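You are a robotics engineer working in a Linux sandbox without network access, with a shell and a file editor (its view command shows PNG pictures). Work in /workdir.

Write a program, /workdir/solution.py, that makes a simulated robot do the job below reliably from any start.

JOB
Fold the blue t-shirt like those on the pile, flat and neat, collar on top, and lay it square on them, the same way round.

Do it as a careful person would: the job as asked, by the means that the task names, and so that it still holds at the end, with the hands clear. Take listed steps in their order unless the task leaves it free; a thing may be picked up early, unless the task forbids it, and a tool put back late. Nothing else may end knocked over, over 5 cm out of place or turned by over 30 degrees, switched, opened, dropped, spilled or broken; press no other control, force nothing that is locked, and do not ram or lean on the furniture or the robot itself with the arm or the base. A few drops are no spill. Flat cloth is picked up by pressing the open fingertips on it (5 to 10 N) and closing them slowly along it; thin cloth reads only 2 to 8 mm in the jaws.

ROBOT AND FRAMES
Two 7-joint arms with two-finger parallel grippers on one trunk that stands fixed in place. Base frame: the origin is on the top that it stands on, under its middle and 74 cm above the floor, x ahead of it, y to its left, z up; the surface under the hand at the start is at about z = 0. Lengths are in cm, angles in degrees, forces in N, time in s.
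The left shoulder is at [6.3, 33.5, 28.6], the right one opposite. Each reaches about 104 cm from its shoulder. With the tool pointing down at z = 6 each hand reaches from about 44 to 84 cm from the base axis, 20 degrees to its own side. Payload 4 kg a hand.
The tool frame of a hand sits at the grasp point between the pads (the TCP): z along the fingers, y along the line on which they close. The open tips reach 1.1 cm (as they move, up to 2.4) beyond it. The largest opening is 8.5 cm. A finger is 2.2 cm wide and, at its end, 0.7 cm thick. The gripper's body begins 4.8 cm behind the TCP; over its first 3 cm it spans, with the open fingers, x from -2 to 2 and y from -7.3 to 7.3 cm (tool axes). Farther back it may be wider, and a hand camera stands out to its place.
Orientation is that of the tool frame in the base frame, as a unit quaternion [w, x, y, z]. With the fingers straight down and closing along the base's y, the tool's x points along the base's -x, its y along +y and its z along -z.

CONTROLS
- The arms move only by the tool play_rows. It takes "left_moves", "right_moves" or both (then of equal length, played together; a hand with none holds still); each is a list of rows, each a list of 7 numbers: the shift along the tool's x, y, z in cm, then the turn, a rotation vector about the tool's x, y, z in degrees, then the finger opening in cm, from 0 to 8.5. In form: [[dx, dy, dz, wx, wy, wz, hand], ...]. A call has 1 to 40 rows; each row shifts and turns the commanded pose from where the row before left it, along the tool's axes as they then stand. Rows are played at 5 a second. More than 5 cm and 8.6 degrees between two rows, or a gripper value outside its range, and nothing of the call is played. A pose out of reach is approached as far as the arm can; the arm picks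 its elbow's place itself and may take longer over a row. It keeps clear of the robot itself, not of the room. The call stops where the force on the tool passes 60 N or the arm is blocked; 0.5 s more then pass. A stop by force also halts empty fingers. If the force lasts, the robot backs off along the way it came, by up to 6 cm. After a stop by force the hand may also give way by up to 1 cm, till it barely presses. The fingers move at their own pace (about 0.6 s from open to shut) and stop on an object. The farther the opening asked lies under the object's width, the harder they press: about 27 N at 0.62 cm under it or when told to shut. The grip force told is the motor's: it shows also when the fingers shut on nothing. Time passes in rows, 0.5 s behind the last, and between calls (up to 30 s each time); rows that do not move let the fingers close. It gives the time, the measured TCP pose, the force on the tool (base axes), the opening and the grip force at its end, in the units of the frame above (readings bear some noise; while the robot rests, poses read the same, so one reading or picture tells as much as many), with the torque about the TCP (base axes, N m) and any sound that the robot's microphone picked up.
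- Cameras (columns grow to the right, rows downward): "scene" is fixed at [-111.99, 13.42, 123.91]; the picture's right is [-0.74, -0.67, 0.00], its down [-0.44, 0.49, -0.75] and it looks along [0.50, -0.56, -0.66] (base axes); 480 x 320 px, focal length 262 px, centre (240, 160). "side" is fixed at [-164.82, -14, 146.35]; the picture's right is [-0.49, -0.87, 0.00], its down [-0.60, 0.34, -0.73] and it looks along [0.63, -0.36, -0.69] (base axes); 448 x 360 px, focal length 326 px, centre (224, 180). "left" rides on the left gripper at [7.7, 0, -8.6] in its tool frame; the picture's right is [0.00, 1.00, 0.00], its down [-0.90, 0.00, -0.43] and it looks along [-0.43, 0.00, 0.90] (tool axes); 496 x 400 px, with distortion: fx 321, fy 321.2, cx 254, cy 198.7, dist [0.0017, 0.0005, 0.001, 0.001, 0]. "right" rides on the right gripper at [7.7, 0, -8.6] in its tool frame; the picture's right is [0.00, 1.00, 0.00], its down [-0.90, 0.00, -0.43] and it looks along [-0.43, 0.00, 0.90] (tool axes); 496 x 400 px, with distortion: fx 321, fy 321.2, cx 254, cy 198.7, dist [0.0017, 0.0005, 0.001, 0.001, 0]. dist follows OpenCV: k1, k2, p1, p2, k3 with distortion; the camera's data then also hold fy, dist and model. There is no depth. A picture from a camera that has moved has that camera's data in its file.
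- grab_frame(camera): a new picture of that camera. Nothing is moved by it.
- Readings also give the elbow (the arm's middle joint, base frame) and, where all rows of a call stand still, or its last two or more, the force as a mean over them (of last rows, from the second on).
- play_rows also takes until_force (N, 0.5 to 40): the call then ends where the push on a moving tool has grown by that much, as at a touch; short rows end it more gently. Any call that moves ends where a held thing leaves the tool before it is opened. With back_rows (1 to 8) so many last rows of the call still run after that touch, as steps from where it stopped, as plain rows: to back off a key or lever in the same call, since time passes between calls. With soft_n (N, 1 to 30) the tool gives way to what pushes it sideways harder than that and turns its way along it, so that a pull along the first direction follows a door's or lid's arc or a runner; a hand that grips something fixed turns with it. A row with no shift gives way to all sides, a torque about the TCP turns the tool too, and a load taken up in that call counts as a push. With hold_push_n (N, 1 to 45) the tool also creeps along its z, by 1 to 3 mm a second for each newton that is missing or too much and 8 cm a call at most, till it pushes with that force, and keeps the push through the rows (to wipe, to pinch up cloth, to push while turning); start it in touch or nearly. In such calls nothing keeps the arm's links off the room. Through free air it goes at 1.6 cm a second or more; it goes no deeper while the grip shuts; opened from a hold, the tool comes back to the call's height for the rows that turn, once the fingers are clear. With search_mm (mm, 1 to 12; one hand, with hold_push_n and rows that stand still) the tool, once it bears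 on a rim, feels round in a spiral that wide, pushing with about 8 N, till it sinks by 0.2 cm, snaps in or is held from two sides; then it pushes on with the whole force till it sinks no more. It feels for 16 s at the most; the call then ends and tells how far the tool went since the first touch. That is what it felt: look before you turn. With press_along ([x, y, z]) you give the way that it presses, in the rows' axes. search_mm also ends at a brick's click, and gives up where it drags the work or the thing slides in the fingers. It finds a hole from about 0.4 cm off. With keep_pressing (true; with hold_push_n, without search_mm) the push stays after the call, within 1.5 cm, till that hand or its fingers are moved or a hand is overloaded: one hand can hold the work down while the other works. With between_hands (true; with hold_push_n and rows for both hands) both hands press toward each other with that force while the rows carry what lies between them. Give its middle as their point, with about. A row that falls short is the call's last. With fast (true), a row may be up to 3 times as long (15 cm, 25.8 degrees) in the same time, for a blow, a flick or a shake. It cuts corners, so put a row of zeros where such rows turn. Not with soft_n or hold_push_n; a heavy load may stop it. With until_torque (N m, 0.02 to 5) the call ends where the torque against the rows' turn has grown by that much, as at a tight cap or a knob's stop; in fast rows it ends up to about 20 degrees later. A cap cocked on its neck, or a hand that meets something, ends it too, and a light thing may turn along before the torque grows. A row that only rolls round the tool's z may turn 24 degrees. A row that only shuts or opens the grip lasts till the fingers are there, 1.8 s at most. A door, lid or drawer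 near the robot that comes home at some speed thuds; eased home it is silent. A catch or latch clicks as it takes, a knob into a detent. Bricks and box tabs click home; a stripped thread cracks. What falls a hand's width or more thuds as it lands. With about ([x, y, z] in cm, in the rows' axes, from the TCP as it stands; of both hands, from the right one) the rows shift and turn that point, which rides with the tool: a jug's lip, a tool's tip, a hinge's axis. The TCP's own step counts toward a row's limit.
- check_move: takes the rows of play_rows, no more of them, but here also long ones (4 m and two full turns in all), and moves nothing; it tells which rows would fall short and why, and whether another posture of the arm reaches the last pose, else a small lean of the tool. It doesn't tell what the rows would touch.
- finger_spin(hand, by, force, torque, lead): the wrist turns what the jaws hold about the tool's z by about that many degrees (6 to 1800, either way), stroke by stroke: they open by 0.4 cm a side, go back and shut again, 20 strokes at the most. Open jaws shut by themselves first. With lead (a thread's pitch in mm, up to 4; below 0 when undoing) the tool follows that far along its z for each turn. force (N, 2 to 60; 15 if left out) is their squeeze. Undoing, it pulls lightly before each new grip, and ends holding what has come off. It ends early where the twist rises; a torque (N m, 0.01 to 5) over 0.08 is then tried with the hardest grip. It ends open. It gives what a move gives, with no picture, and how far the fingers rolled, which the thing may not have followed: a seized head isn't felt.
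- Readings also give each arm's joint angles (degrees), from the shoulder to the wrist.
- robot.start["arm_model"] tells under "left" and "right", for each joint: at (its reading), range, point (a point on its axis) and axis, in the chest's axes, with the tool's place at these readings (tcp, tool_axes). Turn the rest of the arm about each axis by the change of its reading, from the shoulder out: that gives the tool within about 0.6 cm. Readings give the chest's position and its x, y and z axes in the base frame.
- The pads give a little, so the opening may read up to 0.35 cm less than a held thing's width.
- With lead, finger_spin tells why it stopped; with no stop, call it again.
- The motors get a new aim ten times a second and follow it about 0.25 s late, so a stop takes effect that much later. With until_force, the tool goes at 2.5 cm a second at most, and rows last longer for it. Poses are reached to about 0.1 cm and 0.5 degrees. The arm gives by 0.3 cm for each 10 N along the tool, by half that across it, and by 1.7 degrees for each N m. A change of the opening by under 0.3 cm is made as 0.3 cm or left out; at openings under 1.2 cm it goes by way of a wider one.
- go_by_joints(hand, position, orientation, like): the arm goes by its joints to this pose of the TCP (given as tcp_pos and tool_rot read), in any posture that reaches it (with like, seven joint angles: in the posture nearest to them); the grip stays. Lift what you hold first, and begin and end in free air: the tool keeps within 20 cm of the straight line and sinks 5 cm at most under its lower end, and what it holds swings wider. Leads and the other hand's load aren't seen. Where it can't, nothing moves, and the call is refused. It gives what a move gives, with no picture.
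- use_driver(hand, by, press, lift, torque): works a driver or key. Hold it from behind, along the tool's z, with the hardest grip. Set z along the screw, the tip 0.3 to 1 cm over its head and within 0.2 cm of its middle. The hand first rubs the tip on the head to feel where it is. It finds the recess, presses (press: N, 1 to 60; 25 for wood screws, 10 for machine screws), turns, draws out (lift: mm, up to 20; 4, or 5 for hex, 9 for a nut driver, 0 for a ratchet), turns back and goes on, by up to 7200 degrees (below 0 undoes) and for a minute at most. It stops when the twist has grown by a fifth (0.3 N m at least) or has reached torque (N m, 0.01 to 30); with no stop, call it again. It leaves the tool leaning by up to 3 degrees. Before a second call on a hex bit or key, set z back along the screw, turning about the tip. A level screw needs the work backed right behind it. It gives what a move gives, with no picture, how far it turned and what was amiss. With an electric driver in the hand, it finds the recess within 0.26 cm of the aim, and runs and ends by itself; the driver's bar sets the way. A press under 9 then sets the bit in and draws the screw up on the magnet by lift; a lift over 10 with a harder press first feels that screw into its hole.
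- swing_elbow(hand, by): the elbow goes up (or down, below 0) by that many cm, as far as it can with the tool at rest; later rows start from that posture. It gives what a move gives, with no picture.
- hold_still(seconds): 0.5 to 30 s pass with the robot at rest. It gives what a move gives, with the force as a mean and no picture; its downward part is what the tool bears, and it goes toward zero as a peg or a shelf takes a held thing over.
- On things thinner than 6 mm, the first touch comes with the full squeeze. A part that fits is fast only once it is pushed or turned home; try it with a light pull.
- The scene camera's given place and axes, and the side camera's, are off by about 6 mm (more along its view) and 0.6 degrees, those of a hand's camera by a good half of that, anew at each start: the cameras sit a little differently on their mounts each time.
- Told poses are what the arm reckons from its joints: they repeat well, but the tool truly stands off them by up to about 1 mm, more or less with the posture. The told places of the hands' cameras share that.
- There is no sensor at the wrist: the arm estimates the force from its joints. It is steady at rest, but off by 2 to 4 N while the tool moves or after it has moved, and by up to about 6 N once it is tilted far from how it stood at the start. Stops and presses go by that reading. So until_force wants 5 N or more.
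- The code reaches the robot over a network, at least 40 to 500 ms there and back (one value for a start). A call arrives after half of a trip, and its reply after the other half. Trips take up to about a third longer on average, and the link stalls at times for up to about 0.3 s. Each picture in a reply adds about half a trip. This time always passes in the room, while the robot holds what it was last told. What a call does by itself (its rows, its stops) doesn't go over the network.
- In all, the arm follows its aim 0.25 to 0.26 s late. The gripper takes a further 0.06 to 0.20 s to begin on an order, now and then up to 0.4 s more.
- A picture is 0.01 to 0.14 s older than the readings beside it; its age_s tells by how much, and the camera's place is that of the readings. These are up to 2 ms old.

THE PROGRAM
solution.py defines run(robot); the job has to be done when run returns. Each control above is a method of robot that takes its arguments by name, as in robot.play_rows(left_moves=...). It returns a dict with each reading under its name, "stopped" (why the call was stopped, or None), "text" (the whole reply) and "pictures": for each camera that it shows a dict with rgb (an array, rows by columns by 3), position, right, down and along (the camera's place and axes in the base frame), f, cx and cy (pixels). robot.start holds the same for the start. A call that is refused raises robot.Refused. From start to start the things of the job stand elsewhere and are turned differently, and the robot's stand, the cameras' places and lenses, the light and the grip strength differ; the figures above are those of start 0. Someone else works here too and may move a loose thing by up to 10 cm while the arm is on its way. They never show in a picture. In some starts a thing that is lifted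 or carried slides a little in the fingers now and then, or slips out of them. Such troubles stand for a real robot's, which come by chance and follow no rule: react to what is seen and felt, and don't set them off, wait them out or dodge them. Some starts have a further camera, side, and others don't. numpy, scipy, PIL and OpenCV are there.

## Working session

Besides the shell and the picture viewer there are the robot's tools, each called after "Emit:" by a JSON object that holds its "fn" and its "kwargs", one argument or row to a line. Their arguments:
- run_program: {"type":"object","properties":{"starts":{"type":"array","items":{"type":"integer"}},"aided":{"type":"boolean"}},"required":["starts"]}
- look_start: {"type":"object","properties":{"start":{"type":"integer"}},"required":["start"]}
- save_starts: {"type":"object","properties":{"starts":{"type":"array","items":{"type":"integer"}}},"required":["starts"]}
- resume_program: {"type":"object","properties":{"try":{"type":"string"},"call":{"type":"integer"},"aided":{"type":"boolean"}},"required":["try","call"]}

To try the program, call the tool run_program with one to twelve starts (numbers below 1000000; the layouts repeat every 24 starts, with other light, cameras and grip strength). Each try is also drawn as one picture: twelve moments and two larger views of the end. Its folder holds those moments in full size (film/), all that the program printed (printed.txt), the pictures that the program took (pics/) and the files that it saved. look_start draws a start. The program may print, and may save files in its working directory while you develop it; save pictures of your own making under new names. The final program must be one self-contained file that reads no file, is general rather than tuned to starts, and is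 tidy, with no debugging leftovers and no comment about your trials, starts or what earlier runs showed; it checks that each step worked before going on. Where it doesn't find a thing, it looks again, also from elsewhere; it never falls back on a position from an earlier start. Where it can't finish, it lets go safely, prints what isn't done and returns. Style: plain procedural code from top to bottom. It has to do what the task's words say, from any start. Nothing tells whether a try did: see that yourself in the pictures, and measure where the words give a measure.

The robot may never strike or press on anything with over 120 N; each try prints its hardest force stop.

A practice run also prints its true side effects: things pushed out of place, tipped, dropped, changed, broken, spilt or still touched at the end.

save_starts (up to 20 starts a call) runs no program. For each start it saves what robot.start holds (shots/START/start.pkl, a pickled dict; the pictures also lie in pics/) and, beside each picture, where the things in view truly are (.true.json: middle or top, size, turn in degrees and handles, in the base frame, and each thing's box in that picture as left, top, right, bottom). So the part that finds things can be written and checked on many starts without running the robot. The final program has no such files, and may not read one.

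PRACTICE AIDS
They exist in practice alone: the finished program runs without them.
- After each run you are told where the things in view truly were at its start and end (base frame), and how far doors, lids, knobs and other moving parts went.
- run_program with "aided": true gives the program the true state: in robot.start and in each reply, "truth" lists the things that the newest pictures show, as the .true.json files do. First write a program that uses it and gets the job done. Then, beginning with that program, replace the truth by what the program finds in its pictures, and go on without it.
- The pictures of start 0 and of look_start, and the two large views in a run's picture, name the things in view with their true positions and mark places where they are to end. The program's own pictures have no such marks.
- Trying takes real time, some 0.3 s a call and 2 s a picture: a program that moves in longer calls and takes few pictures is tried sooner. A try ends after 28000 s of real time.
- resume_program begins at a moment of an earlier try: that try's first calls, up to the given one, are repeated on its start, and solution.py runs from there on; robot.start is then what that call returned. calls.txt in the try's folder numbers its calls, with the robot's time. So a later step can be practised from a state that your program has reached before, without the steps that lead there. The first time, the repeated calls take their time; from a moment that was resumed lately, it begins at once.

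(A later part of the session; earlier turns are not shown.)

View /workdir/v/a.png

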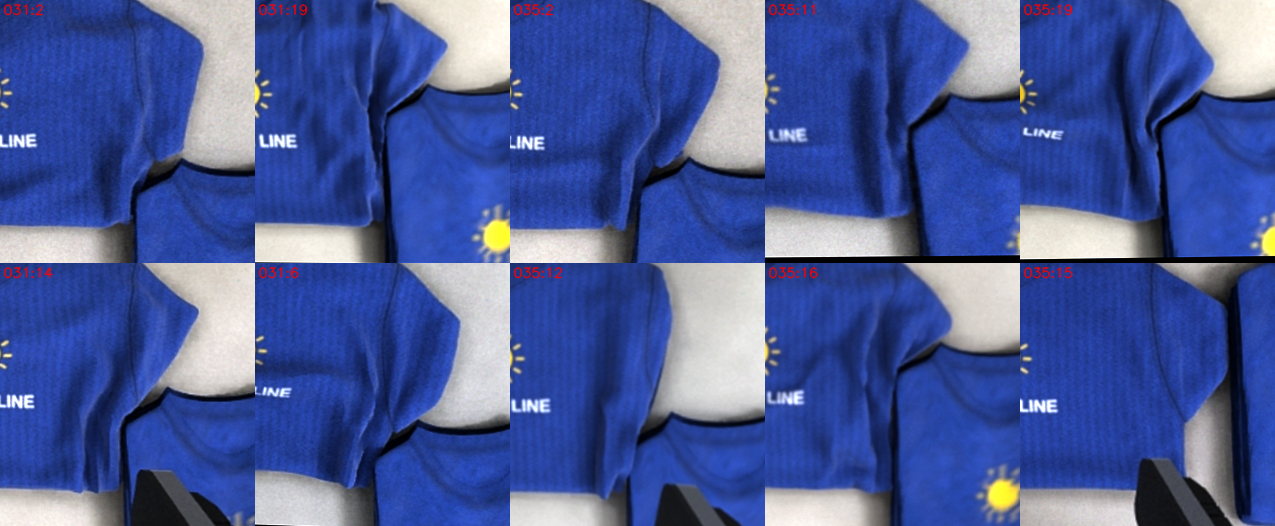

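```bash
cd /workdir && wc -l core.py motion.py job.py dbg.py && cat go.sh var.py mk.sh
```

```text
  289 core.py
  500 motion.py
  374 job.py
   87 dbg.py
 1250 total
P="[(-8.5,32),(-11.5,32),(-11.5,22),(-11.5,11),(11.5,11),(11.5,22),(11.5,32)]"
D="span=21.6,hang=72,turn=50,low=3.5,gap=4,over=0.8,inset=2.8,wider=0.6,back=5,lift=33,draw=0,row=10,line=14,jaw=6,land=1,loop=2,pull=0.5,lean=25,brush=0,clear=6,early=3,sag=1,skew=4,skew2=4,press=0.7,pats=$P"
python3 var.py "$D" "$@"
# var.py "defaults" 29:"half=2" 30:"..."  -> opt.py, solution.py
import sys,pickle,os,numpy as np
D=eval('dict(%s)'%sys.argv[1]);T={}
for a in sys.argv[2:]:
    s,v=a.split(':',1);p=pickle.load(open(f'shots/{s}/start.pkl','rb'))['pictures']['scene']['position']
    T[tuple(np.round(p,1).tolist())]=eval('dict(%s)'%v)
open('opt.py','w').write(f'''
class V: pass
def pick_variant(robot):
    d = dict({D!r}); d.update({T!r}.get(tuple(np.round(robot.start['pictures']['scene']['position'], 1).tolist()), {{}}))
    for k, v in d.items(): setattr(V, k, v)
    print('variant', d, os.getcwd())
''')
os.system('./mk.sh opt.py job.py')
#!/bin/bash
cat core.py motion.py dbg.py "$@" > solution.py && python3 -c "import ast;ast.parse(open('solution.py').read())"
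```

```bash
cd /workdir && cat job.py
```

```text
# ---------------------------------------------------------------- the job

def look(targets, height=52.0):
    """Bring hand cameras over points of the table and take their pictures."""
    goals = dict(state["pose"])
    for hand, xy in targets.items():
        waits = other(hand) in targets and goals[other(hand)] is state["pose"][other(hand)]
        goals[hand] = view_pose(hand, xy, height, None, None if waits else goals[other(hand)])
    go({hand: goals[hand] for hand in targets}, 8.5)
    return [picture(hand) for hand in targets]


def locate_wall():
    cams = [prepared(hand, state["reply"]) for hand in HANDS]
    for shift, lean in ((8, 0), (6, 20), (0, 20)):
        state["wall"] = find_wall(cams)
        if state["wall"]:
            return cams
        travel({hand: [state["pose"][hand] + [-shift, 0, shift, lean, 0, 0]] for hand in HANDS})
        cams += [picture(hand) for hand in HANDS]
    raise Trouble("the wall behind the table was not found")


def pile_in(cams, near, half, top):
    view = top_view(cams, near, half, top - 0.8)
    shapes = [folded_shape(view, *found) for found in find_prints(view)]
    return min(filter(None, shapes), key=lambda shape: np.linalg.norm(shape["sun"] - near), default=None)


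def on_pile(xy, margin):
    pile = state["pile"]
    offset = np.abs(local(pile["frame"], xy) - [0, pile["length"] / 2])
    return (offset < np.array([pile["width"], pile["length"]]) / 2 + margin).all(-1)


def unfolded_cloth(view):
    """The pieces of blue cloth that lie on the table apart from the pile."""
    out = from_wall(view["xy"])
    return blobs(view["blue"] & ~on_pile(view["xy"], 2.0) & (out > 0) & (out < TABLE_DEPTH), 60)


def locate_pile(cams):
    """Search along the table for the pile, measure it from above and feel its height."""
    for left, right in ((-35, -75), (-10, -50), (15, -100)):
        cams += look({"left": spot(left, 36), "right": spot(right, 44)})
        found = find_prints(top_view(cams, spot(-45, 35), 85, 3.0))
        for frame, cloth in sorted(found, key=lambda item: item[1].sum()):
            close = look({"right": frame[0]}, 54.0)
            state["pile"] = pile_in(close, frame[0], 35, 3.0)
            if state["pile"]:
                anchor(place(state["pile"]["frame"], 0, state["pile"]["length"] / 2))  # dbg
                touch = level_pose("right", np.r_[state["pile"]["sun"], 12], [state["pose"]["right"][5]])
                go({"right": touch}, 0.0)
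                play(steps_through({"right": [moved(touch, [0, 0, -11.5])]}, 0.5), until_force=6)
                state["top"] = state["pose"]["right"][2] - touch_height(touch)
                travel({"right": [touch]})
                state["pile"] = pile_in(close, frame[0], 35, state["top"]) or state["pile"]
                show("pile", state["pile"], state["top"])  # dbg
                return cams + close
    raise Trouble("the pile was not found")


def corners_in(cams, near, half):
    view = top_view(cams, near, half, 0.2)
    return [corner for cloth in unfolded_cloth(view) for corner in square_corners(*outline(view, cloth))]


def locate_hem(cams):
    """The hem's two corners: for the left hand the one on the right, and the other way round."""
    view = top_view(cams, spot(-30, 35), 85, 2.0)
    pieces = unfolded_cloth(view)
    near = view["xy"][pieces[0]].mean(0) if pieces else spot(0, 35)
    for along, out, height in ((0, 3, 54), (-10, 8, 48), (10, 8, 48), (0, -8, 54)):
        cam = look({"left": near + spot(along, out) - spot(0, 0)}, height)
        corners = corners_in(cam, near, 45)
        show("corners", [(c["tip"], c["flaw"]) for c in corners])  # dbg
        pairs = [(a, b) for a in corners for b in corners if 24 < along_wall(b["tip"] - a["tip"])
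                 and np.linalg.norm(b["tip"] - a["tip"]) < 52]
        if pairs:
            return dict(zip(HANDS, min(pairs, key=lambda pair: pair[0]["flaw"] + pair[1]["flaw"])))
    raise Trouble("the hem's corners were not found")


def holds(hand):
    return 0.1 < state["opening"][hand] < 1.8


def inside(corner):
    return corner["tip"] + 2.8 * (corner["back"] + corner["ahead"])


def corner_grasp(hand, corner, beside):
    """A grasp just inside a corner, from which the wrist can turn half way round."""
    return level_pose(hand, np.r_[inside(corner), 0], np.arange(-120, 400, 10), beside, 100.0)


def take_corner(hand, corner):
    """Look at a corner again from close by and pinch it, unless it is no longer there."""
    beside = state["pose"][other(hand)]
    grasp = corner_grasp(hand, corner, beside)
    go({hand: view_pose(hand, inside(corner), 26.0, [grasp[5]], beside)}, 8.5)
    shifts = [seen["tip"] - corner["tip"] for seen in corners_in([picture(hand)], corner["tip"], 25)]
    shift = min(shifts, key=np.linalg.norm, default=np.full(2, 99.0))
    show("corner", shift.round(1).tolist())  # dbg
    if np.linalg.norm(shift) > 3:
        if not holds(other(hand)):
            return None
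        shift = LEVEL
    for _ in range(2):
        pinch({hand: moved(grasp, np.r_[shift, 0])})
        if holds(hand):
            return grasp
        let_go([hand])
    return None


def easiest(hand, choice, beside=None, room=0.0):
    """The least strained of some poses with their costs, and its whole cost."""
    costs = strain(hand, choice[0], beside, room) + choice[1]
    return choice[0][costs.argmin()], costs.min()


def take_hem(cams):
    """Take the hem's corners crosswise; the left hand draws its corner aside to make room for the right one."""
    for _ in range(4):
        go({"right": view_pose("right", state["pile"]["sun"] - 8 * left_of(state["wall"][0]), 54.0)})
        hem = locate_hem(cams)
        grasps = {"left": take_corner("left", hem["left"])}
        if grasps["left"] is None:
            continue
        pivot = hem["right"]["tip"]
        arm, waits = grasps["left"][:2] - pivot, []
        wanted = moved(corner_grasp("right", hem["right"], None), [0, 0, 10])
        for turn in range(15, 91, 15):
            tip = np.r_[pivot + 0.85 * np.linalg.norm(arm) * direction(heading(arm) + turn), 11 + turn / 10]
            waits.append(loose(tip, grasps["left"], turn, LEVEL))
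            if easiest("left", waits[-1], wanted, 3.0)[1] < 3:
                break
        show("wait", turn)  # dbg
        waits[-1] = (waits[-1][0], waits[-1][1] + strain("left", waits[-1][0], wanted, 3.0))
        travel(plan({"left": [(moved(state["pose"]["left"], [0, 0, 4])[None], 0.0)] + waits}))
        grasps["right"] = take_corner("right", hem["right"])
        if grasps["right"] is not None:
            return grasps
        break
    raise Trouble("the hem was not picked up")


def lay_place(wanted):
    """How near to the wanted place along the wall the shirt can be spread out and folded, clear of the robot."""
    def cost(along):
        clash = sum(max(0.0, 29 - abs(along_wall(foot) - along)) ** 2
                    for foot in (np.zeros(2), *SHOULDER.values()) if from_wall(foot) < 54)
        for hand, x in (("left", 21.5), ("right", -21.5)):
            upright = np.r_[0, 0, 0, 0, 0, heading(spot(along + x, 47) - SHOULDER[hand][:2]) + 180]
            for out, height, weight in ((49, 3, 3.0), (3, 72, 0.0), (11, 61, 0.0)):
                poses, leaning = loose(spot(along + x, out, height), upright, 0, LEVEL)
                clash += (strain(hand, poses) + weight * leaning).min()
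        clash += ridge_pair(spot(along + 20, 41), spot(along - 20, 41))[1]
        clash += ridge_pair(spot(along + 14, 15), spot(along + 14, 38))[1]
        return clash + 0.3 * max(0.0, wanted - along) ** 2 + 0.03 * along

    return min(wanted + np.arange(-20, 14, 1.0), key=cost)


def spread_out(grasps, wanted):
    """Turn the shirt round by its hem, hang it out and lay it on its back, with its collar to the wall."""
    centre = lay_place(wanted)
    show("centre", centre - along_wall(state["pile"]["sun"]))  # dbg
    left, right = tips()
    bearing = heading(state["wall"][0]) + wrap(heading(left - right) - heading(state["wall"][0]))
    stations = [(left + 4 * UP, right + 10 * UP, LEVEL)]
    for share in np.arange(1, 7) / 6:
        middle = spot(centre - 2.5, 22) + (1 - share) ** 2 * ((left + right)[:2] / 2 - spot(centre - 2.5, 22))
        half = (15 + 5.5 * share) * direction(bearing + share * (heading(left_of(state["wall"][0])) - bearing))
        height = 14 + 44 * share
        stations.append((np.r_[middle + half, height], np.r_[middle - half, height], LEVEL))

    def level(out, height, along=centre):
        return spot(along + V.span, out, height), spot(along - V.span, out, height), LEVEL

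    carry(grasps, stations + [level(13, V.hang, centre - 2.5)], 5.0, loose)
    wait(0.6)
    film()  # dbg
    way = ((3, V.hang), (3.5, 68 - V.low), (11.4, 64.5 - V.low), (17, 61 - V.low), (28, 52 - V.low), (41, 38 - V.low), (V.turn - 1.5, 25), (V.turn, 16), (V.turn, 4))
    carry(grasps, [level(*point) for point in way], 3.5, loose)
    let_go()
    return spot(centre, 24)


def overview(near, z):
    """Look down on a place with the hand on its side, the other one being up and out of the way."""
    first = along_wall(state["pile"]["frame"][0])
    hand, aside = ("left", spot(first - 8, 36, 42)) if along_wall(near) > first + 20 else ("right", spot(first + 50, 20, 36))
    aside = level_pose(other(hand), aside, state["pose"][other(hand)][5] + np.arange(-90, 91, 15))
    yaws = heading(state["wall"][0]) + np.array([-180, 180] if hand == "right" else [-180, 0, 180, 360])
    go({other(hand): aside}, 8.5)
    go({hand: view_pose(hand, near, 56.0, yaws, aside)}, 8.5)
    return top_view([picture(hand)], near, 45, z)


def side_edge(rim, side, top, bottom):
    x = side * rim[(side * rim[:, 0] > 7) & (rim[:, 1] > top) & (rim[:, 1] < bottom), 0]
    return np.median(x[x > x.max() - 2.5]) if len(x) > 4 else None


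def end_edge(rim):
    return np.median(rim[(np.abs(rim[:, 0]) < 10) & (rim[:, 1] > 25), 1])


def take_fold(left, right, gap=4.0):
    """Pinch a ridge along the line through two points of the cloth."""
    grasps = ridge_pair(left, right)[0]
    go({hand: moved(grasps[hand], [0, 0, 9]) for hand in HANDS}, gap)
    pinch(grasps, gap)
    return grasps


def work_shift():
    """How far the pile has to go to the left and toward the wall for both hands to reach all over it."""
    collar = state["pile"]["frame"][0]
    for back in (0.0, from_wall(collar) - 11):
        out = from_wall(collar) - back + 10 - from_wall(SHOULDER["left"])
        left = max(0.0, along_wall(SHOULDER["left"] - np.r_[collar, 0]) - np.sqrt(102.5 ** 2 - out ** 2) + 14 + V.loop)
        if along_wall(SHOULDER["right"] - np.r_[collar, 0]) - left > 34:
            break
    return left, back


def fold_hem_under(near):
    """Lift the shirt by a line across its waist and lay it down again with the lower half beneath."""
    frame, rim = shirt_frame(overview(near, 0.6), near, False)
    line = state["pile"]["length"] + V.over
    left, right = (min(side_edge(rim, side, line - 7, line) or 23.0, 24.0) - V.inset for side in (1, -1))
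    show("open", frame, left, right, collar_tips(rim))  # dbg

    def level(y, height, lean=0, wider=V.wider):
        return place(frame, left + wider, y, height), place(frame, -right - wider, y, height), -lean * frame[1]

    grasps = take_fold(place(frame, left, line), place(frame, -right, line), V.gap)
    back = V.back
    carry(grasps, [level(line - 1.5, 4, 0, 0), level(line - 12.5, 17), level(back, V.lift)])
    film()  # dbg
    carry(grasps, [level(back, V.lift - 2), level(line - 14.5, 16), level(line - 3.5, 5, 20), level(line + V.draw, 1, 30)], 3.5)
    let_go()
    return place(frame, 0, COLLAR_TO_SUN)


def push_pile(goal, x, y):
    """Push the pile by its foot, along its own x or y, till that side is where the goal frame has it."""
    pile = state["pile"]
    size = np.array([pile["width"], pile["length"]]) / 2
    side = [0, size[1]] - np.array([x, y]) * (size + 1.8)
    start, stop = place(pile["frame"], *(side - 2.5 * np.array([x, y]))), place(goal, *side)
    way = place(goal, x, y) - goal[0]
    stop = start + way * ((stop - start) @ way)
    poses, costs = ridge_poses("right", start, way)
    poses[:, :3] += [0, 0, 0.5] + 1.25 * rotation(poses).apply([0, 0, 1]) + np.outer(np.sin(np.radians(np.abs(poses[:, 3:5] @ way))), UP)
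    costs += 0.01 * (poses[:, 3:5] @ way - 25 * (x < 0 or y > 0)) ** 2
    for shift in (13 * UP, np.r_[stop - start, 0], np.r_[stop - start, 13]):
        costs += strain("right", moved(poses, shift), state["pose"]["left"])
    first = poses[costs.argmin()]
    last = moved(first, np.r_[stop - start, 0])
    go({"right": moved(first, [0, 0, 13])}, 8.5)
    travel({"right": [first]})
    travel({"right": [last]}, None, 1.5)
    play(steps_through({"right": [moved(last, np.r_[-3.5 * way, 0.3])]}, 1.5), until_force=30)
    travel({"right": [moved(last, np.r_[-3.5 * way, 13])]})
    pile["frame"] = pile["frame"][0] + way * ((goal[0] - pile["frame"][0]) @ way), goal[1]


def print_frame(view, near, folded=True):
    """The frame at the sun nearest to a place, square to the fold below it, and the cloth's rim in it."""
    prints = sorted(find_prints(view), key=lambda found: np.linalg.norm(found[0][0] - near))
    if not prints or np.linalg.norm(prints[0][0][0] - near) > 20:
        raise Trouble("the shirt's print was not found")
    frame, (rim, real) = prints[0][0], outline(view, prints[0][1])
    if frame[1] @ state["wall"][0] > -0.95:
        raise Trouble("the shirt does not lie straight")
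    for _ in range(2 * folded):
        x, y = local(frame, rim[real]).T
        end = edge_line(*[axis[(np.abs(x) < 10) & (y > 9) & (y < 25)] for axis in (x, y)])
        frame = frame[0], direction(heading(frame[1]) + np.degrees(np.arctan(end[1] if end else 0)))
    return frame, local(frame, rim[real])


def shirt_frame(view, near, folded=True):
    """The frame at the collar of the shirt, and its rim in that frame."""
    frame, rim = print_frame(view, near, folded)
    return (place(frame, 0, -COLLAR_TO_SUN), frame[1]), rim + [0, COLLAR_TO_SUN]


def collar_tips(rim):
    """The point midway between the collar's two tips, if they show."""
    x, y = rim.T
    left, right = (rim[np.argmin(y + 99 * ((side * x < 3) | (side * x > 11)))] for side in (1, -1))
    return (left + right) / 2 if 12 < left[0] - right[0] < 17 and max(abs(left[1]), abs(right[1])) < 3 else None


def pat_down():
    """Press the shirt on the pile flat, spot by spot, with the open fingertips."""
    pile, top = state["pile"], state["top"]
    spots = [place(pile["frame"], x, y) for x, y in V.pats]
    yaws, size = grid(heading(pile["frame"][1]) + np.arange(-450, 451, 180), np.arange(-36, 37, 12))
    poses = np.c_[np.zeros((len(yaws), 3)), (size * direction(yaws)).T, yaws]
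    reach = 2.07 * rotation(poses).apply([0, 0, 1]) - np.outer(np.abs(np.sin(np.radians(size))), UP)
    choices = [(moved(poses, np.r_[xy, top + V.press]) - np.c_[reach, 0 * reach], 0.003 * size ** 2) for xy in spots]
    lows = plan({"right": choices})["right"]
    go({"right": moved(lows[0], [0, 0, 9])}, 4.0)
    travel({"right": [moved(low, [0, 0, z]) for low in lows for z in (6, 1.5, 0, 0.1, 6)]}, None, 7.0)


def roll_onto_pile(near):
    """Lift the shirt by its left fold line and lay it on the pile, first one side under it and then the other."""
    pile, top = state["pile"], state["top"]
    frame = print_frame(overview(place(pile["frame"], 0, 18), top - 0.8), place(pile["frame"], 0, 19))[0]
    pile["frame"] = place(frame, *-pile["sun_at"]), frame[1]
    show("pile", pile["frame"])  # dbg
    frame, rim = shirt_frame(overview(near, 0.6), near)
    length, collar = end_edge(rim), collar_tips(rim)
    middle = 0.0 if collar is None else np.clip(collar[0], -2, 2)
    show("shirt", frame, length, None if collar is None else collar.round(1).tolist())  # dbg
    rows = V.row, length - 3.5
    grasps = take_fold(place(frame, V.line + 0.6 * middle, rows[0]), place(frame, V.line, rows[1]), V.jaw)
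    inward, down = -left_of(pile["frame"][1]), (pile["length"] - length) / 2 - 0.7
    half, taken = V.line, V.jaw / 2 - 0.5
    hang = 23.3 + half - taken

    def here(x, z):
        return (*[place(frame, x, y, z) for y in rows], LEVEL)

    def there(x, z, lean=0, skew=0):
        far = rows[0] + np.sqrt((rows[1] - rows[0]) ** 2 - skew ** 2)
        return place(pile["frame"], x, rows[0] + down, top + z), place(pile["frame"], x - skew, far + down, top + z), lean * inward

    land, radius = 23.3 - 2 * half - V.land, 2 * half - taken
    carry(grasps, [here(half - 1, 4), here(2, 20), here(-8, top + hang + V.clear), there(land + 12, hang + V.clear + 2), there(land + V.early, hang + V.clear, 0, V.skew / 2)], 3.5)
    film("scene", "side")  # dbg
    carry(grasps, [there(land, hang, 0, V.skew), there(-half - V.loop, radius, 0, V.skew2), there(-half, radius - V.sag, -10, V.skew2),
                   there(0.3 * radius - half, 0.8 * radius - V.sag, -20, V.skew2 / 2), there(0.85 * radius - half, 0.25 * radius + 1 - V.sag / 2, -V.lean),
                   there(radius - half + V.pull, 1.8, -V.lean)], 3.0)
    let_go(sweep=V.brush * inward)


@guarded  # dbg
def run(robot):
    pick_variant(robot)  # dbg
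    state.update(robot=robot, pose={}, opening={}, white={}, grip={hand: 8.5 for hand in HANDS})
    note(robot.start)
    cams = locate_pile(locate_wall())
    truth_table(robot)  # dbg
    pile = state["pile"]
    home, pile["sun_at"] = pile["frame"], local(pile["frame"], pile["sun"])
    left, back = work_shift()
    show("shift", left, back)  # dbg
    work = place(home, left, -back), home[1]
    near = fold_hem_under(spread_out(take_hem(cams), along_wall(place(work, 0, 20)) + 40))
    if back:
        push_pile(work, 0, -1)
    push_pile(work, 1, 0)
    roll_onto_pile(near)
    overview(place(pile["frame"], 0, 16), 5)
    show("end", pile["frame"])  # dbg
    film("scene", "side")  # dbg
    if V.pats:
        pat_down()
    push_pile(home, -1, 0)
    if back:
        push_pile(home, 0, 1)
    overview(place(pile["frame"], 0, 17), 5)
    show("end", pile["frame"])  # dbg
    film()  # dbg
```

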